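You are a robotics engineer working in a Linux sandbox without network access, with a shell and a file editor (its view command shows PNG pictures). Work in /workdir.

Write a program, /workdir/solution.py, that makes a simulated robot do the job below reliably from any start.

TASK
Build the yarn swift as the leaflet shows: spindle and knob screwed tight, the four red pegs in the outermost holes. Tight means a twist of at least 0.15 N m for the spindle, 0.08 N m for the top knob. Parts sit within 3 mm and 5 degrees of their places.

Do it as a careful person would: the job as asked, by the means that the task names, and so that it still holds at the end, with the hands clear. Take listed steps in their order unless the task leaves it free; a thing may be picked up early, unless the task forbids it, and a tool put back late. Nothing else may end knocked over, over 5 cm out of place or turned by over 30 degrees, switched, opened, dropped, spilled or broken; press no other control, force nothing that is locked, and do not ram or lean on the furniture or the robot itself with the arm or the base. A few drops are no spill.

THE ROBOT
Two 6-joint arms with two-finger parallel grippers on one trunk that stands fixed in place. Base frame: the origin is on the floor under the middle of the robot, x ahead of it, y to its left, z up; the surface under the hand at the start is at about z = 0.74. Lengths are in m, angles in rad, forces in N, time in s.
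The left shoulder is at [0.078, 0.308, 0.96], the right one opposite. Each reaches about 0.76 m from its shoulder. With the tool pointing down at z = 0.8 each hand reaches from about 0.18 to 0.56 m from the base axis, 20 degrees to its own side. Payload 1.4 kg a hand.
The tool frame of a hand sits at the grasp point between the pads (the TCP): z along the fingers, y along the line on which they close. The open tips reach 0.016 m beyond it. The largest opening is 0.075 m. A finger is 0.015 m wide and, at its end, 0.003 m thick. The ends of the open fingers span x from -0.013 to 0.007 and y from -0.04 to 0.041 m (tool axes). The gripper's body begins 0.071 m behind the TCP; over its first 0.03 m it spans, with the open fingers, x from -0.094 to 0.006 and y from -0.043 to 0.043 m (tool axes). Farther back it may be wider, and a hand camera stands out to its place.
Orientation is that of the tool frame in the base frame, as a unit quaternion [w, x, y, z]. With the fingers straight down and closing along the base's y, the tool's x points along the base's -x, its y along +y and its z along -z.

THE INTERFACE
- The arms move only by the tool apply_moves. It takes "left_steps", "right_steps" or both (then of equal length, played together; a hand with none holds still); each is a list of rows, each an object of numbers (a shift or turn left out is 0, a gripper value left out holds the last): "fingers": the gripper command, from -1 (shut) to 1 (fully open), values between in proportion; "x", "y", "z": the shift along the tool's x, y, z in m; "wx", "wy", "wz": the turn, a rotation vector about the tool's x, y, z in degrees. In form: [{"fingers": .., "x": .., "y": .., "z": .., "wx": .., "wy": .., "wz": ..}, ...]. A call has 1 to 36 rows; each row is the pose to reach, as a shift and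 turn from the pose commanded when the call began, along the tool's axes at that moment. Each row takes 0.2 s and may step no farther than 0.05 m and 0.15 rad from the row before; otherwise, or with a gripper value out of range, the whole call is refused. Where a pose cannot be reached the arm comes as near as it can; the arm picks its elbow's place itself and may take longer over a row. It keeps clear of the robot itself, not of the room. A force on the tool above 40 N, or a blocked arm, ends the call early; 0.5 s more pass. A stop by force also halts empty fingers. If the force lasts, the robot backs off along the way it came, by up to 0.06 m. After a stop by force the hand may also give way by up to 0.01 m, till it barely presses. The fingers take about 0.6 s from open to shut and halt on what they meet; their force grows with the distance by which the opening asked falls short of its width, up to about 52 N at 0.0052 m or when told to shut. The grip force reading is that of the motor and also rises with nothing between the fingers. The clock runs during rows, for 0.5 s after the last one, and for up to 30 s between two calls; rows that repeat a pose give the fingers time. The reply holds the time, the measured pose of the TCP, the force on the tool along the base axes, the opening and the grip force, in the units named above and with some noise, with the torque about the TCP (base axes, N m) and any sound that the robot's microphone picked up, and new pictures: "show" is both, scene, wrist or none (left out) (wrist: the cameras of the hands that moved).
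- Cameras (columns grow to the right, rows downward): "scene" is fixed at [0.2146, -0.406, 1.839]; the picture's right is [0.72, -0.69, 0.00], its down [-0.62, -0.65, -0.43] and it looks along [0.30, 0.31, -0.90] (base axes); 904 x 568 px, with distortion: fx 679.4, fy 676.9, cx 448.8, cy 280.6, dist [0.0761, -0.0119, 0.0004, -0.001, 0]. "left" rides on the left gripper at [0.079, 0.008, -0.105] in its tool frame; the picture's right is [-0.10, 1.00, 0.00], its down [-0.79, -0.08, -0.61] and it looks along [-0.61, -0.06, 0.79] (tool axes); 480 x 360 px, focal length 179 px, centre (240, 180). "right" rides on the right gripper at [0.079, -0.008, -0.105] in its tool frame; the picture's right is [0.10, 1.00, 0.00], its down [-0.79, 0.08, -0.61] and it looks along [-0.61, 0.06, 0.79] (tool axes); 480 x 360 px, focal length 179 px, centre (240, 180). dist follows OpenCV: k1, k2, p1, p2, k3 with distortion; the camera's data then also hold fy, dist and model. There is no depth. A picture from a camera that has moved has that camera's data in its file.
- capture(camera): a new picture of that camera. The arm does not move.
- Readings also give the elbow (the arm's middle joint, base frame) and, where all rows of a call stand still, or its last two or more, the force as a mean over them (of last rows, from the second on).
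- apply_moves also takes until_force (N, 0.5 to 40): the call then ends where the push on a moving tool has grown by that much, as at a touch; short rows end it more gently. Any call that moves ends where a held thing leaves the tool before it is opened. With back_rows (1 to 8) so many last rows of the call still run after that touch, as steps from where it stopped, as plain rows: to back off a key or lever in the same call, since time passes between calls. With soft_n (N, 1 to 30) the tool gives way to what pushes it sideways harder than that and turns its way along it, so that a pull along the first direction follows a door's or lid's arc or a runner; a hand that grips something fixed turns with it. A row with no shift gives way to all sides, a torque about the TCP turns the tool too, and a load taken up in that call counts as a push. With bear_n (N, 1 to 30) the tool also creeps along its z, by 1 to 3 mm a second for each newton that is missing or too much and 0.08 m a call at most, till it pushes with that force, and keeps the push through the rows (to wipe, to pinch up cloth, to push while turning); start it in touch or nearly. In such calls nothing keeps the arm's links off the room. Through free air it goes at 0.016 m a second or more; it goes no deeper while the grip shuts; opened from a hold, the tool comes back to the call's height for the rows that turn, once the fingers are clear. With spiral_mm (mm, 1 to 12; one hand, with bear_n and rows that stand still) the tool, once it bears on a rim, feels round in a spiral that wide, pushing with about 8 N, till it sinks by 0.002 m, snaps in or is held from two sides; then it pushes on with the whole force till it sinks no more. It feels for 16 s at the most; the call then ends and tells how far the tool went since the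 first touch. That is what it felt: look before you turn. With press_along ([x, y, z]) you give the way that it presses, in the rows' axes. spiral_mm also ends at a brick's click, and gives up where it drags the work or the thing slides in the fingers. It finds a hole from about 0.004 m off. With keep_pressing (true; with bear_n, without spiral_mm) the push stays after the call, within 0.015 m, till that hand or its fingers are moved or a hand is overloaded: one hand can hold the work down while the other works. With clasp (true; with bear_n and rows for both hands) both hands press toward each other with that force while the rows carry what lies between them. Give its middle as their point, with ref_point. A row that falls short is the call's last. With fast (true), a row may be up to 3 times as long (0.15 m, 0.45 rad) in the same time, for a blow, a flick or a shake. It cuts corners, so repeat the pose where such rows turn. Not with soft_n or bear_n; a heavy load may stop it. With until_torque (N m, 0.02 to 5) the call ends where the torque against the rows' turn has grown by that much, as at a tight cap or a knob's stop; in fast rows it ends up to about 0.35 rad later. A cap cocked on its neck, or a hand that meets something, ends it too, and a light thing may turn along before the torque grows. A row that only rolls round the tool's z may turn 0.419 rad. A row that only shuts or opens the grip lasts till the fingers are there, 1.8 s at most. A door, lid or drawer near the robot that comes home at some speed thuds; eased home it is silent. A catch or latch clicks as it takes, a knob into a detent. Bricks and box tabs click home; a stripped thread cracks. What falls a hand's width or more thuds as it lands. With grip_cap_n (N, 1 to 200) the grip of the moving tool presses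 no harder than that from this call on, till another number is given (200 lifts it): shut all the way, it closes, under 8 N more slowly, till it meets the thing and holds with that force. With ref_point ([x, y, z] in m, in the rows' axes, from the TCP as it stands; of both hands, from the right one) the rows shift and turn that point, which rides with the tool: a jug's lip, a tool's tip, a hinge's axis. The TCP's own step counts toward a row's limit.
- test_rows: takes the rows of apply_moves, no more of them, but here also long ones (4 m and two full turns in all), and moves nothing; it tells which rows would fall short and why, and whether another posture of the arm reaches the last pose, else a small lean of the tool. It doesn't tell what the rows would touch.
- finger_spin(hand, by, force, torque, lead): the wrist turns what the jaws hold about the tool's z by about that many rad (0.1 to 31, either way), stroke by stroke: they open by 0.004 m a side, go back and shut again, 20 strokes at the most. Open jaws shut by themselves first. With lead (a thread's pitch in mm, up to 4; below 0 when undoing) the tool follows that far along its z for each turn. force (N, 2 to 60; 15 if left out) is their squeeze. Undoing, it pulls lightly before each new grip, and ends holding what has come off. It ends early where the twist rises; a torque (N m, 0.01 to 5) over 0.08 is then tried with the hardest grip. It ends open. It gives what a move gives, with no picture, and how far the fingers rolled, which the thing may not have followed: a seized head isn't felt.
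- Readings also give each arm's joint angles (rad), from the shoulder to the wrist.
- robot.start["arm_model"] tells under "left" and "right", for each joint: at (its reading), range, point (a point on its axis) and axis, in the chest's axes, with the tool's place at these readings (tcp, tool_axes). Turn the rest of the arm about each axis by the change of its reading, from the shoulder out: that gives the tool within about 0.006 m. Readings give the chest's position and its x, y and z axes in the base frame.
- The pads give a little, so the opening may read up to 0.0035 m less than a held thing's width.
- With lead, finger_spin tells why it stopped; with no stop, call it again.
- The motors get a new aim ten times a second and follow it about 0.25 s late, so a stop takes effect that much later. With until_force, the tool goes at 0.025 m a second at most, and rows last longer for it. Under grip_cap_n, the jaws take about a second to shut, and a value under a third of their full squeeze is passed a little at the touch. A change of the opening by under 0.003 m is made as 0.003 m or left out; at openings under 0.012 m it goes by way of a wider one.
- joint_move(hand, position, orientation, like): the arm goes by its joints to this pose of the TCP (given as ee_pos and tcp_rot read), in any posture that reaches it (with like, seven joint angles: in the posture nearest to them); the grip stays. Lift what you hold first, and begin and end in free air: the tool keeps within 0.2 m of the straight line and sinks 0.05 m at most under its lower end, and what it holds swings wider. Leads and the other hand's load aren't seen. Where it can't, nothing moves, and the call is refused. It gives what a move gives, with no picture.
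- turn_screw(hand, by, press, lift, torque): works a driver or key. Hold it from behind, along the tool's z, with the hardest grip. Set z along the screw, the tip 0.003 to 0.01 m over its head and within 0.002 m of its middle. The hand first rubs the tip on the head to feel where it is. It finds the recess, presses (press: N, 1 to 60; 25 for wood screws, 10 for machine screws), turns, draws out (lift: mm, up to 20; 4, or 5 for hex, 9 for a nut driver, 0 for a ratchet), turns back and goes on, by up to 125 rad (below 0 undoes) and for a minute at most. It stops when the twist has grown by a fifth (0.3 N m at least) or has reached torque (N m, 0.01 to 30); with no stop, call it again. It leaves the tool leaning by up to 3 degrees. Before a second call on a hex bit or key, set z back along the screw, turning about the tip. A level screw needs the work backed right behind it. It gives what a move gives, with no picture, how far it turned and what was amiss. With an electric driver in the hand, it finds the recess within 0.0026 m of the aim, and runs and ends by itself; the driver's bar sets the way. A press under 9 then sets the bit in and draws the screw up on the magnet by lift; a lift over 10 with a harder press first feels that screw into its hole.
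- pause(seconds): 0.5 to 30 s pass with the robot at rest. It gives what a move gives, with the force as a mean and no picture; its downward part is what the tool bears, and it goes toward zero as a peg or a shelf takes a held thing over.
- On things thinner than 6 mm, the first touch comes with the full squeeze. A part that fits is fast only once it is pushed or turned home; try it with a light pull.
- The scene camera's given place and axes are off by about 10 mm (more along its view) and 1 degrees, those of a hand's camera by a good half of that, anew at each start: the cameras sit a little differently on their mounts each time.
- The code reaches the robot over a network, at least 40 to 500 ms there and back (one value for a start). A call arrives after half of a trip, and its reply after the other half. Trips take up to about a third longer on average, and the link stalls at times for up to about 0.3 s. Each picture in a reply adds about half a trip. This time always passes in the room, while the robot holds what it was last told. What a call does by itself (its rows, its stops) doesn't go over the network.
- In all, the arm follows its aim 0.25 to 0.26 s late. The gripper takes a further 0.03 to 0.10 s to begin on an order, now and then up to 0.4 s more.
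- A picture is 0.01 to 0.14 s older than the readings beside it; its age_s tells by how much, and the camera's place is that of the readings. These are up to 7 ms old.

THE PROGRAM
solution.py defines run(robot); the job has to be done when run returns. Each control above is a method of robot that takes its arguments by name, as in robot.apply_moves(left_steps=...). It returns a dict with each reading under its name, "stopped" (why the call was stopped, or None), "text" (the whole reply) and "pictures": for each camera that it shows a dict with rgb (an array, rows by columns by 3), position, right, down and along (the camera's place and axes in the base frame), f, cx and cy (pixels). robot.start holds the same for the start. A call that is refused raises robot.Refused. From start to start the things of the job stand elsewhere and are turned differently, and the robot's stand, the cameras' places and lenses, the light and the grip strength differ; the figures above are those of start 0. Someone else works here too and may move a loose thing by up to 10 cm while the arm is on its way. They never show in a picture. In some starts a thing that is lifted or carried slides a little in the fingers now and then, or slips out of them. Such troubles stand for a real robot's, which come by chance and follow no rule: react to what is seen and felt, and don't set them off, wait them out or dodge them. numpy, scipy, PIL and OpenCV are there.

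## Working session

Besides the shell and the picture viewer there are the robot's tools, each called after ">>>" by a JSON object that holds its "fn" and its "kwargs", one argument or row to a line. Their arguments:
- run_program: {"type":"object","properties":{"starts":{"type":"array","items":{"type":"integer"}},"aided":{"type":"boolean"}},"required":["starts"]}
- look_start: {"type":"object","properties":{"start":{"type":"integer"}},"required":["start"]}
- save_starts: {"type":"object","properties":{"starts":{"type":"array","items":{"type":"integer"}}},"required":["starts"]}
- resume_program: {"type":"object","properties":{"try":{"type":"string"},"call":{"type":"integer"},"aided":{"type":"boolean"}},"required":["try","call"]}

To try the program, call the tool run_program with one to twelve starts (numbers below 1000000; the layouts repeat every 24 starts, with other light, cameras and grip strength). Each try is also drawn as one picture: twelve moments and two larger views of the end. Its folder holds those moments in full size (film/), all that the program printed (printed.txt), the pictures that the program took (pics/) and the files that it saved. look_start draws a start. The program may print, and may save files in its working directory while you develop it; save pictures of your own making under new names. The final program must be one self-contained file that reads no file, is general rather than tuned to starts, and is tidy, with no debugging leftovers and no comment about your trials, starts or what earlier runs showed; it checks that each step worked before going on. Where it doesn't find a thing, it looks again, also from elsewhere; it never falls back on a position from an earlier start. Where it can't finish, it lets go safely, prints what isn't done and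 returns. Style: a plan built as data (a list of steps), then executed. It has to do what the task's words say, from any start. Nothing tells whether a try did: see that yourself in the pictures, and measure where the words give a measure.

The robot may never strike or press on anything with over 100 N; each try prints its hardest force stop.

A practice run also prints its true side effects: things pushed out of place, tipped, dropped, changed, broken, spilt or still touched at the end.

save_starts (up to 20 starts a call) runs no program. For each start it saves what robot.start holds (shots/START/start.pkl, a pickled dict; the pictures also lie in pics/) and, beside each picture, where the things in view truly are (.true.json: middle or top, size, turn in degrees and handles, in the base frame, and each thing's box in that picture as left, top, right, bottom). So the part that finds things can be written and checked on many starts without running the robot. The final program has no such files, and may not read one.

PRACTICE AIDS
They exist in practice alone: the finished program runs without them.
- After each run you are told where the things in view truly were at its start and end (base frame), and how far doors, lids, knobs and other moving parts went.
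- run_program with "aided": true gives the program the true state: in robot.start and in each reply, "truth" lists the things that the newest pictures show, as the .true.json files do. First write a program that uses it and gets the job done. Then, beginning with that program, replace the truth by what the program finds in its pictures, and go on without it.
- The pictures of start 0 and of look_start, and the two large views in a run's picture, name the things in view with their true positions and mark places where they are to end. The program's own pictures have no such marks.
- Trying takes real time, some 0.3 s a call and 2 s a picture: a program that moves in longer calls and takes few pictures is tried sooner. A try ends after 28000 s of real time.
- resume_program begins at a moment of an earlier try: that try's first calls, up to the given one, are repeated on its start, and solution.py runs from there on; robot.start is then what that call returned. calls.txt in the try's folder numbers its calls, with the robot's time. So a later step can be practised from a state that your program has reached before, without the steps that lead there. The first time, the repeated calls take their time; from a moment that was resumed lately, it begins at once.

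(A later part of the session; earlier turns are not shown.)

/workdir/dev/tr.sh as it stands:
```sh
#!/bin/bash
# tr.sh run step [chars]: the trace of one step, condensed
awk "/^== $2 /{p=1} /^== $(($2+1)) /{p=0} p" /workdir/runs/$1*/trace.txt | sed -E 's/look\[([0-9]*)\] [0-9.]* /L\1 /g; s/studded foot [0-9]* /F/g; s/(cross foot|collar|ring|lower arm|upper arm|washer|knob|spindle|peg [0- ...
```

>>> {"fn": "run_program", "kwargs": {
  "starts": [168,171,172,174,175,176,177,178,179,180,181,182],
  "aided": true
}}

```text
start 168: the program ran to its end; ended at 1249 s after 542 calls; force stops 0; side effects: none; picture: runs/060_start168/film.png
truly, at the start (base frame, m): studded foot middle [0.495, -0.001, 0.763], turned -89.0 degrees; cross foot middle [0.493, -0.336, 0.758], turned 1.0 degrees; wooden collar middle [0.575, -0.199, 0.768], turned -89.0 degrees; bearing ring middle [0.549, -0.259, 0.752], turned 30.0 degrees; lower arm middle [0.288, -0.006, 0.757], turned -89.0 degrees; upper arm middle [0.348, -0.005, 0.757], turned -89.0 degrees; brass washer middle [0.322, -0.276, 0.758], turned -89.0 degrees; skein peg middle [0.562, 0.326, 0.796], turned -89.0 degrees; skein peg middle [0.492, 0.324, 0.796], turned -89.0 degrees; skein peg middle [0.563, 0.271, 0.796], turned -89.0 degrees; skein peg middle [0.493, 0.269, 0.796], turned -89.0 degrees; spindle middle [0.565, 0.191, 0.788], turned -89.0 degrees; top knob middle [0.466, -0.257, 0.757], turned -89.0 degrees; tea towel middle [0.402, 0.501, 0.76], its own corners [[0.445, 0.488, 0.741], [0.481, 0.608, 0.742], [0.404, 0.588, 0.742], [0.287, 0.444, 0.741]], 24% lying open; work board middle [0.44, -0.003, 0.752], turned -89.0 degrees; swift leaflet middle [0.745, -0.34, 0.873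], turned -90.0 degrees
truly, at the end (base frame, m): studded foot middle [0.408, 0.113, 0.764], turned -94.0 degrees; cross foot middle [0.408, 0.112, 0.758], turned -3.0 degrees; wooden collar middle [0.408, 0.112, 0.788], turned -76.0 degrees; lower arm middle [0.409, 0.112, 0.825], turned -92.0 degrees; upper arm middle [0.409, 0.112, 0.825], turned -4.0 degrees; brass washer middle [0.408, 0.112, 0.836], turned -50.0 degrees; skein peg middle [0.417, 0.302, 0.868], turned -91.0 degrees; skein peg middle [0.219, 0.125, 0.868], turned -144.0 degrees; skein peg middle [0.598, 0.099, 0.868], turned -114.0 degrees; skein peg middle [0.401, -0.078, 0.868], turned -142.0 degrees; top knob middle [0.408, 0.113, 0.848], turned -57.0 degrees; tea towel middle [0.402, 0.501, 0.76], its own corners [[0.445, 0.488, 0.741], [0.481, 0.608, 0.742], [0.404, 0.588, 0.742], [0.287, 0.444, 0.741]], 24% lying open
!! 6 @228 the lower arm is not where it was in mount>fit>bring>take>glide>follow>send [([289, -7, 757], -89.0, 0)]
DONE
0@10/36s 1@32/84s 2@52/117s 3@177/380s 4@202/434s 5@221/464s 6@261/556s 7@283/603s 8@293/625s 9@306/649s 10@318/708s 11@336/738s 12@432/1108s 13@441/1135s 14@458/1177s 15@476/1224s 16@496/1267s 17@515/1307s 18@532/1343s 19@534/1348s 20@536/1353s 21@537/1357s 22@538/1360s

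start 171: the program ran to its end; ended at 1071 s after 470 calls; force stops 0; side effects: none; picture: runs/060_start171/film.png
truly, at the start (base frame, m): studded foot middle [0.435, 0.05, 0.763], turned -90.0 degrees; cross foot middle [0.425, -0.285, 0.758], turned 0.0 degrees; wooden collar middle [0.537, -0.084, 0.768], turned 22.0 degrees; bearing ring middle [0.526, -0.217, 0.752], turned -130.0 degrees; lower arm middle [0.228, 0.05, 0.757], turned -90.0 degrees; upper arm middle [0.288, 0.05, 0.757], turned -90.0 degrees; brass washer middle [0.255, -0.22, 0.758], turned -90.0 degrees; skein peg middle [0.51, 0.375, 0.796], turned -90.0 degrees; skein peg middle [0.44, 0.375, 0.796], turned -90.0 degrees; skein peg middle [0.51, 0.32, 0.796], turned -90.0 degrees; spindle middle [0.51, 0.24, 0.788], turned -90.0 degrees; top knob middle [0.4, -0.205, 0.757], turned -90.0 degrees; tea towel middle [0.352, 0.551, 0.76], its own corners [[0.395, 0.538, 0.741], [0.431, 0.658, 0.742], [0.354, 0.638, 0.742], [0.237, 0.494, 0.741]], 24% lying open; work board middle [0.38, 0.05, 0.752], turned -90.0 degrees; swift leaflet middle [0.688, -0.29, 0.873], turned -90.0 degrees; orange t-shirt middle [0.646, 0.558, 0.773], its own corners (two of the hem, then the upper outer ends) [[0.689, 0.543, 0.741], [0.635, 0.538, 0.741], [0.547, 0.539, 0.741], [0.691, 0.61, 0.741]], the middle of its top edge [0.616, 0.56, 0.797], 19% lying open
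truly, at the end (base frame, m): studded foot middle [0.396, 0.119, 0.764], turned -93.0 degrees; cross foot middle [0.396, 0.119, 0.758], turned -2.0 degrees; wooden collar middle [0.397, 0.12, 0.788], turned 40.0 degrees; lower arm middle [0.396, 0.119, 0.825], turned -92.0 degrees; upper arm middle [0.396, 0.119, 0.825], turned -3.0 degrees; brass washer middle [0.396, 0.119, 0.836], turned -105.0 degrees; skein peg middle [0.402, 0.309, 0.868], turned -103.0 degrees; skein peg middle [0.206, 0.129, 0.868], turned -154.0 degrees; skein peg middle [0.585, 0.11, 0.868], turned -113.0 degrees; skein peg middle [0.39, -0.071, 0.868], turned -142.0 degrees; top knob middle [0.396, 0.119, 0.848], turned -60.0 degrees; tea towel middle [0.352, 0.551, 0.76], its own corners [[0.395, 0.538, 0.741], [0.431, 0.658, 0.742], [0.354, 0.638, 0.742], [0.237, 0.494, 0.741]], 24% lying open; orange t-shirt middle [0.646, 0.558, 0.773], its own corners (two of the hem, then the upper outer ends) [[0.689, 0.543, 0.741], [0.635, 0.538, 0.741], [0.547, 0.539, 0.741], [0.691, 0.61, 0.741]], the middle of its top edge [0.616, 0.56, 0.797], 19% lying open
DONE
0@10/33s 1@28/68s 2@50/103s 3@144/320s 4@165/354s 5@189/402s 6@205/432s 7@225/483s 8@233/500s 9@249/532s 10@261/597s 11@279/632s 12@368/937s 13@376/956s 14@393/999s 15@410/1046s 16@432/1102s 17@451/1150s 18@460/1172s 19@462/1179s 20@464/1186s 21@465/1188s 22@466/1190s

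start 172: the program ran to its end; ended at 1256 s after 491 calls; force stops 0; side effects: none; picture: runs/060_start172/film.png
truly, at the start (base frame, m): studded foot middle [0.442, 0.061, 0.763], turned -89.0 degrees; cross foot middle [0.438, -0.274, 0.758], turned 1.0 degrees; wooden collar middle [0.532, -0.084, 0.768], turned 81.0 degrees; bearing ring middle [0.53, -0.359, 0.744], turned -66.0 degrees; lower arm middle [0.235, 0.057, 0.757], turned -89.0 degrees; upper arm middle [0.295, 0.058, 0.757], turned -89.0 degrees; brass washer middle [0.266, -0.212, 0.758], turned -89.0 degrees; skein peg middle [0.511, 0.387, 0.796], turned -89.0 degrees; skein peg middle [0.441, 0.386, 0.796], turned -89.0 degrees; skein peg middle [0.512, 0.332, 0.796], turned -89.0 degrees; skein peg middle [0.442, 0.331, 0.796], turned -89.0 degrees; spindle middle [0.513, 0.252, 0.788], turned -89.0 degrees; top knob middle [0.411, -0.195, 0.757], turned -89.0 degrees; work board middle [0.387, 0.06, 0.752], turned -89.0 degrees; swift leaflet middle [0.695, -0.29, 0.873], turned -90.0 degrees
truly, at the end (base frame, m): studded foot middle [0.402, 0.125, 0.764], turned -91.0 degrees; cross foot middle [0.402, 0.125, 0.758], turned 0.0 degrees; wooden collar middle [0.403, 0.125, 0.788], turned 99.0 degrees; lower arm middle [0.402, 0.125, 0.825], turned -89.0 degrees; upper arm middle [0.402, 0.124, 0.825], turned 1.0 degrees; brass washer middle [0.402, 0.124, 0.836], turned -100.0 degrees; skein peg middle [0.4, 0.315, 0.868], turned -100.0 degrees; skein peg middle [0.212, 0.121, 0.868], turned -149.0 degrees; skein peg middle [0.592, 0.127, 0.868], turned -109.0 degrees; top knob middle [0.402, 0.125, 0.848], turned -69.0 degrees; tea towel middle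 [0.352, 0.551, 0.76], its own corners [[0.395, 0.538, 0.741], [0.431, 0.658, 0.742], [0.354, 0.638, 0.742], [0.237, 0.494, 0.741]], 24% lying open; orange t-shirt middle [0.646, 0.558, 0.773], its own corners (two of the hem, then the upper outer ends) [[0.689, 0.543, 0.741], [0.635, 0.538, 0.741], [0.547, 0.539, 0.741], [0.691, 0.61, 0.741]], the middle of its top edge [0.616, 0.56, 0.797], 19% lying open
DONE
0@15/56s 1@31/87s 2@57/133s 3@151/356s 4@179/412s 5@212/493s 6@235/541s 7@250/572s 8@258/594s 9@275/627s 10@287/691s 11@306/738s 12@400/1109s 13@408/1131s 14@428/1180s 15@447/1231s 16@464/1271s 17@481/1312s 18@481/1312s 19@483/1315s 20@485/1321s 21@486/1323s 22@487/1325s

start 174: the program ran to its end; ended at 1327 s after 550 calls; force stops 0; side effects: none; picture: runs/060_start174/film.png
truly, at the start (base frame, m): studded foot middle [0.494, 0.16, 0.763], turned -92.0 degrees; cross foot middle [0.407, -0.198, 0.758], turned -11.0 degrees; wooden collar middle [0.576, -0.023, 0.768], turned -33.0 degrees; bearing ring middle [0.549, -0.108, 0.752], turned -92.0 degrees; lower arm middle [0.287, 0.167, 0.757], turned -92.0 degrees; upper arm middle [0.347, 0.165, 0.757], turned -92.0 degrees; brass washer middle [0.304, -0.104, 0.758], turned -92.0 degrees; skein peg middle [0.58, 0.482, 0.796], turned -92.0 degrees; skein peg middle [0.51, 0.484, 0.796], turned -92.0 degrees; skein peg middle [0.578, 0.427, 0.796], turned -92.0 degrees; skein peg middle [0.508, 0.429, 0.796], turned -92.0 degrees; spindle middle [0.575, 0.347, 0.788], turned -92.0 degrees; top knob middle [0.45, -0.094, 0.757], turned -92.0 degrees; tea towel middle [0.402, 0.651, 0.76], its own corners [[0.445, 0.638, 0.741], [0.481, 0.758, 0.742], [0.404, 0.738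, 0.742], [0.287, 0.594, 0.741]], 24% lying open; work board middle [0.439, 0.161, 0.752], turned -92.0 degrees
truly, at the end (base frame, m): studded foot middle [0.398, 0.116, 0.764], turned -94.0 degrees; cross foot middle [0.398, 0.115, 0.758], turned -4.0 degrees; wooden collar middle [0.398, 0.116, 0.788], turned -15.0 degrees; lower arm middle [0.398, 0.116, 0.825], turned 87.0 degrees; upper arm middle [0.398, 0.116, 0.825], turned -3.0 degrees; brass washer middle [0.398, 0.116, 0.836], turned -64.0 degrees; skein peg middle [0.408, 0.305, 0.868], turned -112.0 degrees; skein peg middle [0.208, 0.125, 0.868], turned -171.0 degrees; skein peg middle [0.587, 0.108, 0.868], turned -131.0 degrees; skein peg middle [0.388, -0.074, 0.868], turned -162.0 degrees; top knob middle [0.398, 0.116, 0.848], turned -173.0 degrees; tea towel middle [0.402, 0.651, 0.76], its own corners [[0.445, 0.638, 0.741], [0.481, 0.758, 0.742], [0.404, 0.738, 0.742], [0.287, 0.594, 0.741]], 24% lying open; work board middle [0.439, 0.162, 0.752], turned -92.0 degrees
DONE
0@11/42s 1@25/71s 2@47/110s 3@145/340s 4@166/376s 5@188/423s 6@237/559s 7@289/700s 8@297/725s 9@309/752s 10@320/842s 11@346/924s 12@437/1284s 13@437/1284s 14@454/1322s 15@477/1373s 16@517/1460s 17@540/1501s 18@540/1501s 19@542/1504s 20@544/1509s 21@545/1511s 22@546/1512s

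start 175: the program ran to its end; ended at 1472 s after 546 calls; force stops 0; side effects: none; picture: runs/060_start175/film.png
truly, at the start (base frame, m): studded foot middle [0.483, 0.013, 0.763], turned -90.0 degrees; cross foot middle [0.357, -0.342, 0.758], turned 0.0 degrees; wooden collar middle [0.563, -0.164, 0.768], turned -68.0 degrees; bearing ring middle [0.546, -0.253, 0.752], turned -90.0 degrees; lower arm middle [0.284, 0.076, 0.757], turned -87.0 degrees; upper arm middle [0.336, 0.014, 0.757], turned -90.0 degrees; brass washer middle [0.301, -0.256, 0.758], turned -90.0 degrees; skein peg middle [0.56, 0.337, 0.796], turned -90.0 degrees; skein peg middle [0.49, 0.338, 0.796], turned -90.0 degrees; skein peg middle [0.56, 0.282, 0.796], turned -90.0 degrees; skein peg middle [0.49, 0.283, 0.796], turned -90.0 degrees; spindle middle [0.559, 0.202, 0.788], turned -90.0 degrees; top knob middle [0.446, -0.242, 0.757], turned -90.0 degrees; tea towel middle [0.402, 0.501, 0.76], its own corners [[0.445, 0.488, 0.741], [0.481, 0.608, 0.742], [0.404, 0.588, 0.742], [0.287, 0.444, 0.741]], 24% lying open; work board middle [0.428, 0.013, 0.752], turned -90.0 degrees
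truly, at the end (base frame, m): studded foot middle [0.411, 0.119, 0.764], turned -95.0 degrees; cross foot middle [0.411, 0.119, 0.758], turned -4.0 degrees; wooden collar middle [0.411, 0.119, 0.788], turned -53.0 degrees; lower arm middle [0.411, 0.12, 0.825], turned -94.0 degrees; upper arm middle [0.411, 0.12, 0.825], turned -6.0 degrees; brass washer middle [0.411, 0.12, 0.836], turned -77.0 degrees; skein peg middle [0.425, 0.31, 0.868], turned -95.0 degrees; skein peg middle [0.222, 0.14, 0.868], turned -145.0 degrees; skein peg middle [0.6, 0.099, 0.868], turned -86.0 degrees; skein peg middle [0.396, -0.069, 0.868], turned -144.0 degrees; top knob middle [0.411, 0.119, 0.848], turned -61.0 degrees; tea towel middle [0.402, 0.501, 0.76], its own corners [[0.445, 0.488, 0.741], [0.481, 0.608, 0.742], [0.404, 0.588, 0.742], [0.287, 0.444, 0.741]], 24% lying open
DONE
0@11/45s 1@38/118s 2@72/194s 3@169/443s 4@195/504s 5@213/540s 6@230/575s 7@262/668s 8@270/686s 9@286/719s 10@298/803s 11@317/864s 12@413/1244s 13@421/1266s 14@442/1310s 15@459/1350s 16@492/1437s 17@519/1488s 18@536/1523s 19@538/1527s 20@540/1532s 21@541/1534s 22@542/1536s

start 176: the program ran to its end; ended at 1313 s after 557 calls; force stops 0; side effects: none; picture: runs/060_start176/film.png
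truly, at the start (base frame, m): studded foot middle [0.485, 0.0, 0.763], turned -90.0 degrees; cross foot middle [0.475, -0.335, 0.758], turned 0.0 degrees; wooden collar middle [0.555, -0.152, 0.768], turned -46.0 degrees; bearing ring middle [0.55, -0.265, 0.752], turned -90.0 degrees; lower arm middle [0.278, 0.0, 0.757], turned -90.0 degrees; upper arm middle [0.338, 0.0, 0.757], turned -90.0 degrees; brass washer middle [0.305, -0.27, 0.758], turned -90.0 degrees; skein peg middle [0.56, 0.325, 0.796], turned -90.0 degrees; skein peg middle [0.49, 0.325, 0.796], turned -90.0 degrees; skein peg middle [0.56, 0.27, 0.796], turned -90.0 degrees; skein peg middle [0.49, 0.27, 0.796], turned -90.0 degrees; spindle middle [0.56, 0.19, 0.788], turned -90.0 degrees; top knob middle [0.45, -0.255, 0.757], turned -90.0 degrees; tea towel middle [0.402, 0.501, 0.76], its own corners [[0.445, 0.488, 0.741], [0.481, 0.608, 0.742], [0.404, 0.588, 0.742], [0.287, 0.444, 0.741]], 24% lying open; work board middle [0.43, 0.0, 0.752], turned -90.0 degrees; swift leaflet middle [0.737, -0.325, 0.873], turned -90.0 degrees
truly, at the end (base frame, m): studded foot middle [0.424, 0.12, 0.764], turned -102.0 degrees; cross foot middle [0.424, 0.121, 0.758], turned -12.0 degrees; wooden collar middle [0.424, 0.12, 0.788], turned -25.0 degrees; lower arm middle [0.424, 0.121, 0.825], turned -102.0 degrees; upper arm middle [0.424, 0.121, 0.825], turned 167.0 degrees; brass washer middle [0.424, 0.12, 0.836], turned -103.0 degrees; skein peg middle [0.462, 0.307, 0.868], turned -101.0 degrees; skein peg middle [0.239, 0.165, 0.868], turned -153.0 degrees; skein peg middle [0.608, 0.076, 0.868], turned -113.0 degrees; skein peg middle [0.386, -0.066, 0.868], turned -141.0 degrees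; top knob middle [0.424, 0.12, 0.848], turned -65.0 degrees; tea towel middle [0.402, 0.501, 0.76], its own corners [[0.445, 0.488, 0.741], [0.481, 0.608, 0.742], [0.404, 0.588, 0.742], [0.287, 0.444, 0.741]], 24% lying open
DONE
0@10/35s 1@25/65s 2@45/98s 3@149/345s 4@201/480s 5@222/521s 6@239/552s 7@288/702s 8@298/730s 9@312/763s 10@324/855s 11@346/918s 12@442/1265s 13@450/1287s 14@471/1330s 15@490/1372s 16@511/1418s 17@530/1453s 18@547/1488s 19@549/1493s 20@551/1497s 21@552/1499s 22@553/1501s

start 177: the program ran to its end; ended at 1271 s after 534 calls; force stops 0; side effects: none; picture: runs/060_start177/film.png
truly, at the start (base frame, m): studded foot middle [0.485, 0.0, 0.763], turned -90.0 degrees; cross foot middle [0.475, -0.335, 0.758], turned 0.0 degrees; wooden collar middle [0.576, -0.112, 0.768], turned 89.0 degrees; bearing ring middle [0.472, -0.403, 0.744], turned 140.0 degrees; lower arm middle [0.278, 0.0, 0.757], turned -90.0 degrees; upper arm middle [0.338, 0.0, 0.757], turned -90.0 degrees; brass washer middle [0.305, -0.27, 0.758], turned -90.0 degrees; skein peg middle [0.56, 0.325, 0.796], turned -90.0 degrees; skein peg middle [0.49, 0.325, 0.796], turned -90.0 degrees; skein peg middle [0.56, 0.27, 0.796], turned -90.0 degrees; skein peg middle [0.49, 0.27, 0.796], turned -90.0 degrees; spindle middle [0.56, 0.19, 0.788], turned -90.0 degrees; top knob middle [0.45, -0.255, 0.757], turned -90.0 degrees; tea towel middle [0.402, 0.501, 0.76], its own corners [[0.445, 0.488, 0.741], [0.481, 0.608, 0.742], [0.404, 0.588, 0.742], [0.287, 0.444, 0.741]], 24% lying open; work board middle [0.43, 0.0, 0.752], turned -90.0 degrees; swift leaflet middle [0.731, -0.335, 0.873], turned -90.0 degrees
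truly, at the end (base frame, m): studded foot middle [0.422, 0.118, 0.764], turned -104.0 degrees; cross foot middle [0.422, 0.118, 0.758], turned -13.0 degrees; wooden collar middle [0.422, 0.119, 0.788], turned 104.0 degrees; lower arm middle [0.422, 0.119, 0.825], turned -104.0 degrees; upper arm middle [0.422, 0.119, 0.825], turned 164.0 degrees; brass washer middle [0.422, 0.119, 0.836], turned -89.0 degrees; skein peg middle [0.468, 0.303, 0.868], turned -104.0 degrees; skein peg middle [0.239, 0.172, 0.868], turned -166.0 degrees; skein peg middle [0.604, 0.067, 0.868], turned -86.0 degrees; skein peg middle [0.375, -0.065, 0.868], turned -154.0 degrees; top knob middle [0.422, 0.118, 0.848], turned -56.0 degrees; tea towel middle [0.402, 0.501, 0.76], its own corners [[0.445, 0.488, 0.741], [0.481, 0.608, 0.742], [0.404, 0.588, 0.742], [0.287, 0.444, 0.741]], 24% lying open
DONE
0@19/62s 1@36/91s 2@71/171s 3@177/397s 4@208/445s 5@226/476s 6@245/517s 7@264/559s 8@273/579s 9@286/607s 10@298/673s 11@318/708s 12@414/1063s 13@422/1090s 14@443/1139s 15@464/1189s 16@488/1244s 17@507/1287s 18@524/1327s 19@526/1331s 20@528/1337s 21@529/1338s 22@530/1341s

start 178: the program ran to its end; ended at 1383 s after 511 calls; force stops 0; side effects: none; picture: runs/060_start178/film.png
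truly, at the start (base frame, m): studded foot middle [0.491, 0.0, 0.763], turned -90.0 degrees; cross foot middle [0.481, -0.335, 0.758], turned 0.0 degrees; wooden collar middle [0.577, -0.099, 0.768], turned -174.0 degrees; bearing ring middle [0.44, -0.422, 0.744], turned -174.0 degrees; lower arm middle [0.284, 0.001, 0.757], turned -90.0 degrees; upper arm middle [0.344, 0.001, 0.757], turned -90.0 degrees; brass washer middle [0.311, -0.269, 0.758], turned -90.0 degrees; skein peg middle [0.567, 0.325, 0.796], turned -90.0 degrees; skein peg middle [0.497, 0.325, 0.796], turned -90.0 degrees; skein peg middle [0.567, 0.27, 0.796], turned -90.0 degrees; skein peg middle [0.497, 0.27, 0.796], turned -90.0 degrees; spindle middle [0.567, 0.19, 0.788], turned -90.0 degrees; top knob middle [0.456, -0.255, 0.757], turned -90.0 degrees; tea towel middle [0.402, 0.501, 0.76], its own corners [[0.445, 0.488, 0.741], [0.481, 0.608, 0.742], [0.404, 0.588, 0.742], [0.287, 0.444, 0.741]], 24% lying open; work board middle [0.436, 0.0, 0.752], turned -90.0 degrees; swift leaflet middle [0.738, -0.312, 0.873], turned -93.0 degrees
truly, at the end (base frame, m): studded foot middle [0.42, 0.116, 0.764], turned -95.0 degrees; cross foot middle [0.42, 0.115, 0.758], turned -4.0 degrees; wooden collar middle [0.42, 0.116, 0.788], turned -159.0 degrees; lower arm middle [0.42, 0.116, 0.825], turned -95.0 degrees; upper arm middle [0.42, 0.116, 0.825], turned 173.0 degrees; brass washer middle [0.42, 0.116, 0.836], turned -82.0 degrees; skein peg middle [0.436, 0.306, 0.868], turned -95.0 degrees; skein peg middle [0.232, 0.139, 0.868], turned -146.0 degrees; skein peg middle [0.608, 0.094, 0.868], turned -117.0 degrees; skein peg middle [0.403, -0.073, 0.868], turned -135.0 degrees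; top knob middle [0.42, 0.116, 0.848], turned -58.0 degrees; tea towel middle [0.402, 0.501, 0.76], its own corners [[0.445, 0.488, 0.741], [0.481, 0.608, 0.742], [0.404, 0.588, 0.742], [0.287, 0.444, 0.741]], 24% lying open
DONE
0@15/57s 1@33/97s 2@57/142s 3@164/402s 4@185/445s 5@205/486s 6@219/519s 7@250/605s 8@259/627s 9@273/657s 10@285/734s 11@304/789s 12@398/1181s 13@406/1210s 14@423/1255s 15@442/1299s 16@464/1352s 17@484/1398s 18@501/1435s 19@503/1440s 20@505/1444s 21@506/1446s 22@507/1448s

start 179: the program ran to its end; ended at 1274 s after 531 calls; force stops 0; side effects: none; picture: runs/060_start179/film.png
truly, at the start (base frame, m): studded foot middle [0.485, 0.05, 0.763], turned -90.0 degrees; cross foot middle [0.475, -0.285, 0.758], turned 0.0 degrees; wooden collar middle [0.567, -0.126, 0.768], turned 117.0 degrees; bearing ring middle [0.541, -0.212, 0.752], turned -2.0 degrees; lower arm middle [0.289, 0.175, 0.757], turned -88.0 degrees; upper arm middle [0.338, 0.05, 0.757], turned -90.0 degrees; brass washer middle [0.305, -0.22, 0.758], turned -90.0 degrees; skein peg middle [0.56, 0.375, 0.796], turned -90.0 degrees; skein peg middle [0.49, 0.375, 0.796], turned -90.0 degrees; skein peg middle [0.56, 0.32, 0.796], turned -90.0 degrees; skein peg middle [0.49, 0.32, 0.796], turned -90.0 degrees; spindle middle [0.56, 0.24, 0.788], turned -90.0 degrees; top knob middle [0.45, -0.205, 0.757], turned -90.0 degrees; tea towel middle [0.402, 0.551, 0.76], its own corners [[0.445, 0.538, 0.741], [0.481, 0.658, 0.742], [0.404, 0.638, 0.742], [0.287, 0.494, 0.741]], 24% lying open; work board middle [0.43, 0.05, 0.752], turned -90.0 degrees; swift leaflet middle [0.727, -0.283, 0.873], turned -90.0 degrees
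truly, at the end (base frame, m): studded foot middle [0.428, 0.11, 0.764], turned -99.0 degrees; cross foot middle [0.428, 0.11, 0.758], turned -9.0 degrees; wooden collar middle [0.429, 0.11, 0.788], turned 137.0 degrees; lower arm middle [0.429, 0.11, 0.825], turned -98.0 degrees; upper arm middle [0.429, 0.11, 0.825], turned -10.0 degrees; brass washer middle [0.429, 0.11, 0.836], turned -84.0 degrees; skein peg middle [0.456, 0.299, 0.868], turned -109.0 degrees; skein peg middle [0.242, 0.144, 0.868], turned -163.0 degrees; skein peg middle [0.616, 0.077, 0.868], turned -110.0 degrees; skein peg middle [0.401, -0.078, 0.868], turned -149.0 degrees; top knob middle [0.428, 0.11, 0.848], turned -58.0 degrees; tea towel middle [0.402, 0.551, 0.76], its own corners [[0.445, 0.538, 0.741], [0.481, 0.658, 0.742], [0.404, 0.638, 0.742], [0.287, 0.494, 0.741]], 24% lying open
!! 4 @153 the collar is not where it was in fit>bring>take>reach>sight>expect [([567, -126, 768], 117.0, 0)]
!! 5 @189 the ring is not where it was in fit>bring>place>review>expect [([482, 48, 874], 30.0, 1)]
!! 7 @264 the lower arm is not where it was in fit>bring>place>sink>sight>expect [([482, 52, 826], -90.0, 3)]
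DONE
0@11/32s 1@30/69s 2@55/120s 3@152/360s 4@182/414s 5@222/490s 6@252/577s 7@278/634s 8@286/651s 9@302/684s 10@314/741s 11@339/818s 12@431/1187s 13@440/1212s 14@458/1256s 15@476/1298s 16@494/1336s 17@512/1372s 18@521/1395s 19@523/1401s 20@525/1408s 21@526/1410s 22@527/1412s

start 180: the program ran to its end; ended at 1273 s after 526 calls; force stops 0; side effects: none; picture: runs/060_start180/film.png
truly, at the start (base frame, m): studded foot middle [0.435, 0.05, 0.763], turned -90.0 degrees; cross foot middle [0.36, -0.28, 0.758], turned -3.0 degrees; wooden collar middle [0.539, -0.093, 0.768], turned -89.0 degrees; bearing ring middle [0.38, -0.388, 0.744], turned -175.0 degrees; lower arm middle [0.228, 0.05, 0.757], turned -90.0 degrees; upper arm middle [0.288, 0.05, 0.757], turned -90.0 degrees; brass washer middle [0.255, -0.22, 0.758], turned -90.0 degrees; skein peg middle [0.51, 0.375, 0.796], turned -90.0 degrees; skein peg middle [0.44, 0.375, 0.796], turned -90.0 degrees; skein peg middle [0.51, 0.32, 0.796], turned -90.0 degrees; skein peg middle [0.44, 0.32, 0.796], turned -90.0 degrees; spindle middle [0.51, 0.24, 0.788], turned -90.0 degrees; top knob middle [0.4, -0.205, 0.757], turned -90.0 degrees; tea towel middle [0.352, 0.551, 0.76], its own corners [[0.395, 0.538, 0.741], [0.431, 0.658, 0.742], [0.354, 0.638, 0.742], [0.237, 0.494, 0.741]], 24% lying open; work board middle [0.38, 0.05, 0.752], turned -90.0 degrees; swift leaflet middle [0.69, -0.283, 0.873], turned -92.0 degrees
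truly, at the end (base frame, m): studded foot middle [0.397, 0.118, 0.764], turned -93.0 degrees; cross foot middle [0.397, 0.119, 0.758], turned -3.0 degrees; wooden collar middle [0.398, 0.119, 0.788], turned -71.0 degrees; lower arm middle [0.397, 0.118, 0.825], turned -92.0 degrees; upper arm middle [0.397, 0.118, 0.825], turned -4.0 degrees; brass washer middle [0.397, 0.118, 0.836], turned -111.0 degrees; skein peg middle [0.402, 0.308, 0.868], turned -102.0 degrees; skein peg middle [0.207, 0.13, 0.868], turned -154.0 degrees; skein peg middle [0.586, 0.107, 0.868], turned -93.0 degrees; skein peg middle [0.391, -0.072, 0.868], turned -142.0 degrees; top knob middle [0.397, 0.118, 0.848], turned -64.0 degrees; tea towel middle [0.352, 0.551, 0.76], its own corners [[0.395, 0.538, 0.741], [0.431, 0.658, 0.742], [0.354, 0.638, 0.742], [0.237, 0.494, 0.741]], 24% lying open; orange t-shirt middle [0.646, 0.558, 0.773], its own corners (two of the hem, then the upper outer ends) [[0.689, 0.543, 0.741], [0.635, 0.538, 0.741], [0.547, 0.539, 0.741], [0.691, 0.61, 0.741]], the middle of its top edge [0.616, 0.56, 0.797], 19% lying open
!! 4 @152 the collar is not where it was in fit>bring>take>reach>sight>expect [([507, -52, 768], -88.0, 0)]
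!! 7 @254 the lower arm is not where it was in fit>bring>place>sink>sight>expect [([433, 51, 826], -85.0, 5)]
DONE
0@18/64s 1@35/96s 2@56/131s 3@150/356s 4@177/402s 5@205/466s 6@221/496s 7@271/635s 8@279/652s 9@293/683s 10@305/745s 11@327/806s 12@418/1176s 13@426/1197s 14@447/1240s 15@465/1288s 16@487/1338s 17@507/1383s 18@516/1405s 19@518/1411s 20@520/1418s 21@521/1421s 22@522/1424s

start 181: the program ran to its end; ended at 1181 s after 490 calls; force stops 0; side effects: none; picture: runs/060_start181/film.png
truly, at the start (base frame, m): studded foot middle [0.489, 0.056, 0.763], turned -90.0 degrees; cross foot middle [0.427, -0.303, 0.758], turned 17.0 degrees; wooden collar middle [0.563, -0.145, 0.768], turned -90.0 degrees; bearing ring middle [0.553, -0.21, 0.752], turned -90.0 degrees; lower arm middle [0.282, 0.057, 0.757], turned -90.0 degrees; upper arm middle [0.342, 0.057, 0.757], turned -90.0 degrees; brass washer middle [0.308, -0.213, 0.758], turned -90.0 degrees; skein peg middle [0.566, 0.38, 0.796], turned -90.0 degrees; skein peg middle [0.496, 0.381, 0.796], turned -90.0 degrees; skein peg middle [0.566, 0.325, 0.796], turned -90.0 degrees; skein peg middle [0.496, 0.326, 0.796], turned -90.0 degrees; spindle middle [0.565, 0.245, 0.788], turned -90.0 degrees; top knob middle [0.453, -0.199, 0.757], turned -90.0 degrees; tea towel middle [0.402, 0.551, 0.76], its own corners [[0.445, 0.538, 0.741], [0.481, 0.658, 0.742], [0.404, 0.638, 0.742], [0.287, 0.494, 0.741]], 24% lying open; work board middle [0.434, 0.056, 0.752], turned -90.0 degrees; swift leaflet middle [0.745, -0.29, 0.873], turned -90.0 degrees
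truly, at the end (base frame, m): studded foot middle [0.41, 0.12, 0.764], turned -90.0 degrees; cross foot middle [0.41, 0.12, 0.758], turned 0.0 degrees; wooden collar middle [0.41, 0.12, 0.788], turned -59.0 degrees; lower arm middle [0.41, 0.121, 0.825], turned -90.0 degrees; upper arm middle [0.41, 0.12, 0.825], turned 0.0 degrees; brass washer middle [0.41, 0.12, 0.836], turned -71.0 degrees; skein peg middle [0.409, 0.311, 0.868], turned -101.0 degrees; skein peg middle [0.22, 0.12, 0.868], turned -148.0 degrees; skein peg middle [0.6, 0.12, 0.868], turned -109.0 degrees; skein peg middle [0.411, -0.07, 0.868], turned -141.0 degrees; top knob middle [0.41, 0.12, 0.848], turned -55.0 degrees; tea towel middle [0.402, 0.551, 0.76], its own corners [[0.445, 0.538, 0.741], [0.481, 0.658, 0.742], [0.404, 0.638, 0.742], [0.287, 0.494, 0.741]], 24% lying open
DONE
0@15/56s 1@36/104s 2@58/139s 3@155/380s 4@179/429s 5@196/464s 6@214/501s 7@240/575s 8@248/594s 9@264/631s 10@276/699s 11@295/733s 12@389/1110s 13@397/1132s 14@418/1186s 15@437/1237s 16@461/1291s 17@480/1334s 18@480/1334s 19@482/1338s 20@484/1346s 21@485/1348s 22@486/1350s

start 182: the program ran to its end; ended at 1238 s after 565 calls; force stops 0; side effects: none; picture: runs/060_start182/film.png
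truly, at the start (base frame, m): studded foot middle [0.435, 0.16, 0.763], turned -90.0 degrees; cross foot middle [0.424, -0.175, 0.758], turned 0.0 degrees; wooden collar middle [0.501, -0.017, 0.768], turned 33.0 degrees; bearing ring middle [0.347, -0.257, 0.744], turned 179.0 degrees; lower arm middle [0.228, 0.161, 0.757], turned -90.0 degrees; upper arm middle [0.288, 0.161, 0.757], turned -90.0 degrees; brass washer middle [0.254, -0.109, 0.758], turned -90.0 degrees; skein peg middle [0.512, 0.485, 0.796], turned -90.0 degrees; skein peg middle [0.442, 0.485, 0.796], turned -90.0 degrees; skein peg middle [0.511, 0.43, 0.796], turned -90.0 degrees; skein peg middle [0.441, 0.43, 0.796], turned -90.0 degrees; spindle middle [0.511, 0.35, 0.788], turned -90.0 degrees; top knob middle [0.399, -0.095, 0.757], turned -90.0 degrees; tea towel middle [0.352, 0.651, 0.76], its own corners [[0.395, 0.638, 0.741], [0.431, 0.758, 0.742], [0.354, 0.738, 0.742], [0.237, 0.594, 0.741]], 24% lying open; work board middle [0.38, 0.16, 0.752], turned -90.0 degrees; swift leaflet middle [0.688, -0.136, 0.873], turned -88.0 degrees
truly, at the end (base frame, m): studded foot middle [0.395, 0.122, 0.764], turned -100.0 degrees; cross foot middle [0.395, 0.122, 0.758], turned -10.0 degrees; wooden collar middle [0.395, 0.122, 0.788], turned 43.0 degrees; lower arm middle [0.395, 0.122, 0.825], turned -100.0 degrees; upper arm middle [0.395, 0.122, 0.825], turned -12.0 degrees; brass washer middle [0.395, 0.122, 0.836], turned -74.0 degrees; skein peg middle [0.429, 0.309, 0.868], turned -119.0 degrees; skein peg middle [0.21, 0.162, 0.868], turned 178.0 degrees; skein peg middle [0.581, 0.082, 0.868], turned -142.0 degrees; top knob middle [0.395, 0.122, 0.848], turned -60.0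 degrees; tea towel middle [0.352, 0.651, 0.76], its own corners [[0.395, 0.638, 0.741], [0.431, 0.758, 0.742], [0.354, 0.738, 0.742], [0.237, 0.594, 0.741]], 24% lying open; work board middle [0.381, 0.161, 0.752], turned -90.0 degrees
!! 7 @248 the lower arm is not where it was in fit>bring>place>sink>sight>expect [([426, 160, 826], -90.0, 4)]
DONE
0@10/30s 1@52/126s 2@71/157s 3@171/385s 4@195/432s 5@215/471s 6@237/521s 7@272/596s 8@280/613s 9@294/642s 10@305/703s 11@340/785s 12@430/1134s 13@447/1188s 14@465/1235s 15@485/1281s 16@504/1323s 17@538/1395s 18@555/1434s 19@557/1439s 20@559/1444s 21@560/1446s 22@561/1448s
```

```bash
cd /workdir && for s in 179 180 182; do echo "--$s"; dev/tr.sh 060_start$s 7 2600; done
```

```text
--179
== 7 lay the upper arm into the lower one @252 t=577 carry left 1.61 False; L254 166:0.99 L255 178:0.99 L256 178:0.97 L258 145:0.97 [-1,0,0]t0/0 L259 309:0.82 117:0.95 [-1,-1,0]t1/0 L260 309:0.84 114:0.95 [-1,-1,0]t1/1 D; 20.8(0.7,-0.9); D; 16.9(1.6,-2.1); D; L264 309:0.33 113:0.96 [-1,0,0]t1/1!! 7 @264 the lower arm is not where it was in fit>bring>place>sink>sight>expect [([482,52,826],-90.0,3)]== 7 lay the upper arm into the lower one @264 t=604 look[267] 0.67 found lower arm studded foot [51.2,3.4,69.0]; carry left 0.55 False; L268 305:0.83 116:0.95 [-1,0,1]t0/0 L269 305:0.84 113:0.96 [-1,-1,0]t0/0 D; 26.4(-0.6,-0.4); D; 19.9(1.5,0.3); D; 11.0(-0.4,-0.3); D; 3.3(-0.3,0.3); D; L275 315:0.87 105:0.95 [-1,0,0]t1/0 -0.1(-0.4,-0.4); L278 449:0.87 134:0.98 left [0.6,0.2,-0.3,-5.5,-1.2,4.2] 134 0.98; truth [([481,53,825],1.0,0)] foot [([481,53,764],-97.0,0)] studd [0,0,-1] upper [0,0,0]

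--180
== 7 lay the upper arm into the lower one @221 t=496 carry left 1.32 False; L222 176:0.99 L223 190:0.99 L224 181:0.97 L226 153:0.97 [0,0,1]t0/1 L227 315:0.82 122:0.94 [0,-1,1]t0/1 L228 307:0.80 121:0.93 [-1,-1,0]t1/0 D; 28.1(0.9,-0.7); D; 19.0(0.7,-0.5); D; 12.6(0.8,-1.2); D; L233 301:0.77 119:0.95 [-1,0,0]t1/0 12.8(0.3,0.4); P; 13.2(0.6,-0.1); P; 13.0(1.0,-0.9); R; L237 304:0.76 115:0.95 [-1,0,0]t1/0 11.9(-0.6,-0.4); P; 13.1(-0.1,0.1); P; 16.8(0.4,-2.2); D; L241 303:0.41 121:0.94 [-1,-1,0]t2/1 16.9(0.1,-3.3); P; 13.2(0.3,1.4); D; L244 304:0.77 118:0.97 [0,-1,0]t1/0 12.8(-0.4,1.2); P; 13.0(-0.7,1.4); P; 13.2(0.6,-0.6); R; L248 300:0.76 118:0.95 [-1,-1,0]t1/1 13.1(2.3,-0.7); P; 8.6(-0.9,0.1); D; L251 297:0.80 114:0.94 [-1,0,0]t1/1 8.6(-1.1,0.1); P; 16.2(1.3,-2.4); D; L254 297:0.40 119:0.93 [0,-1,0]t2/1!! 7 @254 the lower arm is not where it was in fit>bring>place>sink>sight>expect [([433,51,826],-85.0,5)]== 7 lay the upper arm into the lower one @254 t=594 look[257] 0.75 found lower arm studded foot [52.7,0.6,68.5]; carry left 0.53 False; L258 324:0.83 124:0.96 [-1,-1,0]t1/1 L259 313:0.80 121:0.95 [-1,-1,0]t1/0 D; 28.1(0.1,-0.8); D; 17.9(-0.6,0.2); D; 8.6(-0.5,-0.2); D; STRAYED lower arm; L264 295:0.81 113:0.96 [0,-1,0]t1/1 8.2(-0.5,-0.0); P; 13.1(0.3,-0.3); D; 3.5(-0.9,0.3); D; L268 292:0.80 111:0.91 [0,-1,1]t2/2 0.4(-0.7,-0.4); L271 472:0.84 151:0.99 left [0.4,0.5,-0.1,-2.5,11.8,2.0] 151 0.99; truth [([433,51,825],5.0,0)] foot [([433,51,764],-91.0,0)] studd [0,0,-1] upper [0,-1,1]

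--182
== 7 lay the upper arm into the lower one @237 t=521 carry left 1.01 False; L238 185:0.95 L239 186:0.94 L240 177:0.97 L242 145:0.97 [-1,0,0]t0/1 L243 326:0.84 120:0.99 [-1,0,0]t1/1 L244 325:0.82 119:0.99 [-2,1,0]t0/0 D; 25.6(0.4,-1.0); D; 17.8(1.0,-1.4); D; L248 319:0.39 115:1.00 [-1,1,1]t1/1!! 7 @248 the lower arm is not where it was in fit>bring>place>sink>sight>expect [([426,160,826],-90.0,4)]== 7 lay the upper arm into the lower one @248 t=545 look[251] 0.74 found lower arm studded foot [45.2,0.5,68.5]; carry left 0.41 False; L252 319:0.84 119:1.00 [-1,1,0]t1/1 L253 325:0.83 117:0.98 [-1,0,0]t0/0 L254 325:0.83 117:1.00 [-1,0,0]t0/0 L255 322:0.82 117:0.99 [-1,1,0]t0/0 D; 25.1(1.5,0.1); D; 18.7(1.9,-1.4); D; 12.5(1.8,-0.2); D; L260 323:0.80 114:0.99 [-1,0,0]t1/1 12.9(1.6,-0.5); P; 9.4(0.9,0.4); D; STRAYED lower arm; L263 321:0.80 110:0.96 [-1,0,0]t1/1 8.3(-0.9,0.4); P; 12.7(0.3,0.2); D; L266 325:0.80 113:0.98 [-1,0,0]t1/1 12.9(1.7,-0.9); P; 8.5(0.0,0.7); D; L269 313:0.80 106:0.99 [-1,0,0]t0/0 1.4(-0.5,0.2); L272 490:0.87 157:0.98 left [0.5,-0.3,0.0,-2.9,4.7,-0.2] 157 0.98; truth [([426,161,825],0.0,0)] foot [([426,161,764],-98.0,0)] studd [-1,0,-1] upper [-1,0,0]
```

```bash
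cd /workdir && dev/tr.sh 060_start179 5 2500; dev/tr.sh 060_start168 6 1200; dev/tr.sh 060_start182 1 2500;  dev/tr.sh 060_start174 16 2500
```

```text
== 5 put the bearing ring on @182 t=414 carry right 1.45 False; L183 106:0.74 L184 107:0.87 L185 108:0.90 L188 92:0.67 [0,-1,0]t0/2 L189 F0.88 91:0.33 [0,0,1]t1/2!! 5 @189 the ring is not where it was in fit>bring>place>review>expect [([482,48,874],30.0,1)]== 5 put the bearing ring on @189 t=430 L192 91:0.56 [0,-1,0]t0/2 L193 91:0.68 [1,-1,0]t2/0 D; 6.0(-2.2,-0.5); D; STRAYED ring; L196 94:0.93 [1,-1,-1]t1/1 -0.9(3.5,-0.3); look[200] 0.94 found ring board [112.4,-262.7,0.0]; carry right 1.45 False; L201 104:0.80 L202 110:1.00 L203 108:0.94 L205 89:0.76 [-1,-1,0]t1/1 L206 F0.89 88:0.60 [-1,0,1]t1/2 L207 F0.94 88:0.68 [-1,-1,0]t1/0 D; 30.1(0.3,0.3); D; L210 F0.90 81:0.59 [-1,0,1]t2/1 30.8(1.2,1.1); P; 31.0(1.1,0.1); P; 30.9(0.1,1.4); R; L214 F0.92 82:0.61 [-1,0,0]t1/0 29.4(-0.6,-0.4); P; 23.7(-0.8,0.5); D; 12.9(0.2,-0.6); D; 4.0(-0.2,-0.2); D; L219 F0.94 67:0.78 [0,-1,0]t2/0 1.1(0.2,0.4); L222 F0.88 86:0.81 left [0.3,0.3,0.4,-18.6,25.9,0.2] 86 0.81; truth [([481,54,812],30.0,0)] foot [([481,53,764],-97.0,0)] studd [0,0,-1] ring [0,-1,0]

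== 6 put the lower arm on @221 t=464 carry left 2.19 False; L223 245:0.98 L224 216:0.98 L225 195:0.89 [227] the held thing left the tool!! 6 @228 the lower arm is not where it was in mount>fit>bring>take>glide>follow>send [([289,-7,757],-89.0,0)]== 6 put the lower arm on @228 t=477 look[233] 0.99 found lower arm board [-151.5,-1.8,0.0]; carry left 2.2 False; L235 245:0.98 L236 222:0.98 L237 195:0.84 L239 149:0.97 [-1,1,1]t0/1 L240 F0.90 147:0.87 [1,0,1]t0/2 L241 F0.94 147:0.90 [1,-1,2]t2/1 D; 31.9(0.1,-0.4); D; 23.6(0.9,-0.8); D; L245 F0.98 149:0.86 [1,-1,1]t2/1 23.5(1.0,-0.8); P; 23.6(1.0,-0.7); P; 23.8(0.3,-0.2); R; L249 F0.94 149:0.79 [0,0,2]t2/1 23.6(0.5,-0.4); P; 22.6(-1.3,-1.1); P; 15.1(0.0,1.6); D; 4.2(-0.8,-0.4); D; STRAYED lower arm; L254 F0.93 151:0.89 [1,-1,1]t2/1 1.7(1.1,0.7); D; L256 F0.89 150:0.91 [0,0,1]t2/1 1.7(1.3,0.4); P; L258 F0.90 151:0.88 [1,-1,2]t2/1 1.7(1.2,0.0); L261 F0.88 183:0.88 left [0.3,-0.3,1.4,-11.1,-19.3,-0.3] 183 0.88; truth [([493,-2,825],-88.0,0)] foot [([494,-1,764],-89.0,0)] studd [0,-2,-1] lower [1,-1,0]

== 1 lay the cross foot into the studded foot @10 t=30 carry right 3.3 False; L12 128:0.98 L13 157:0.98 L14 152:0.97 L17 148:0.91 [1,-2,0]t0/1 L18 F0.97 119:0.97 [1,-1,0]t1/1 L19 F0.98 128:0.97 [0,0,0]t0/0 D; 21.1(1.1,1.0); D; L22 F0.98 131:0.98 [0,0,0]t1/1 20.9(1.0,2.8); P; 15.8(0.9,-1.4); D; 10.2(0.5,-1.4); D; L26 F0.92 141:0.97 [0,0,0]t0/0 9.8(-0.4,-0.6); P; 10.0(0.4,-0.8); P; 10.2(1.3,1.0); R; 13.4(0.4,1.0); D; 10.3(2.0,0.2); D; L32 F0.86 137:0.99 [0,0,0]t0/0 9.8(2.0,-0.8); P; 9.8(0.2,-1.9); P; 10.0(0.0,0.4); R; L36 F0.85 136:0.99 [0,1,0]t1/1 11.8(0.8,-1.8); P; 10.2(-0.4,-0.6); P; 9.7(-0.1,-1.2); R; 13.1(-0.3,0.3); D; 9.6(-0.2,-0.0); D; L42 F0.86 139:0.99 [0,1,0]t1/1 10.1(-0.8,0.1); P; 9.5(0.1,-1.2); P; 6.9(-0.8,-0.1); D; 2.2(0.1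,-0.5); D; STRAYED studded foot STRAYED cross foot; L47 F0.81 102:0.96 [-1,1,0]t1/1 1.7(0.3,0.5); P; L49 F0.78 98:0.98 [-1,1,0]t0/1 0.9(-0.3,0.1); L52 F0.98 115:0.99 left [-0.7,-0.4,-0.5,-4.0,0.8,0.4] 115 0.99; truth [([433,160,758],0.0,0)] foot [([433,160,763],-90.0,0)] studd [0,0,0] cross [0,0,0]

== 16 put peg 3 into an outermost hole @477 t=1373 carry left 2.34 False; L479 117:0.97 L480 136:0.95 L481 160:0.97 L483 127:0.90 [0,0,0]t1/0 L484 113:0.99 126:0.89 [-1,0,1]t1/1 L485 168:0.96 52:1.00 [0,1,1]t1/1 L486 111:1.00 126:0.93 [0,1,1]t1/1 witness [-2.8,0.3,36.4,-11.4,2.8,0.0]; L487 138:1.00 124:0.90 [0,-1,0]t1/0 (-1.1,0.3,13.1); (-0.8,-0.4,12.5); (0.7,0.2,15.0); (-0.2,-0.8,16.7); (-1.0,-0.2,13.4); (-0.2,-0.2,14.6); plunge 3.6 2.5N; plunge 2.5 1.5N; L496 133:0.99 124:0.90 [0,0,1]t1/0 (-2.1,0.0,14.6); (0.9,-1.0,19.0); (0.2,-0.4,16.2); plunge 1.7 1.3N; plunge -0.5 1.6N; plunge -3.3 1.6N; plunge -6.3 0.8N; L504 131:1.00 125:0.89 [0,0,0]t1/0 (2.4,0.6,23.4); (0.3,-0.7,15.0); (-0.7,-0.5,13.4); (-0.7,0.3,17.9); (1.3,0.3,20.3); (-0.3,0.6,15.5); plunge -0.4 2.3N; plunge -3.9 1.8N; plunge -8.0 1.3N; L517 208:0.98 128:0.96 left [0.2,-0.7,0.9,3.7,-19.3,0.0] 128 0.96; truth [([208,123,868],-171.0,0),([588,109,868],-131.0,0),([390,-74,868],-162.0,0)] foot [([398,116,764],-94.0,0)] studd [0,0,-1] peg 3 [0,0,1]
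```

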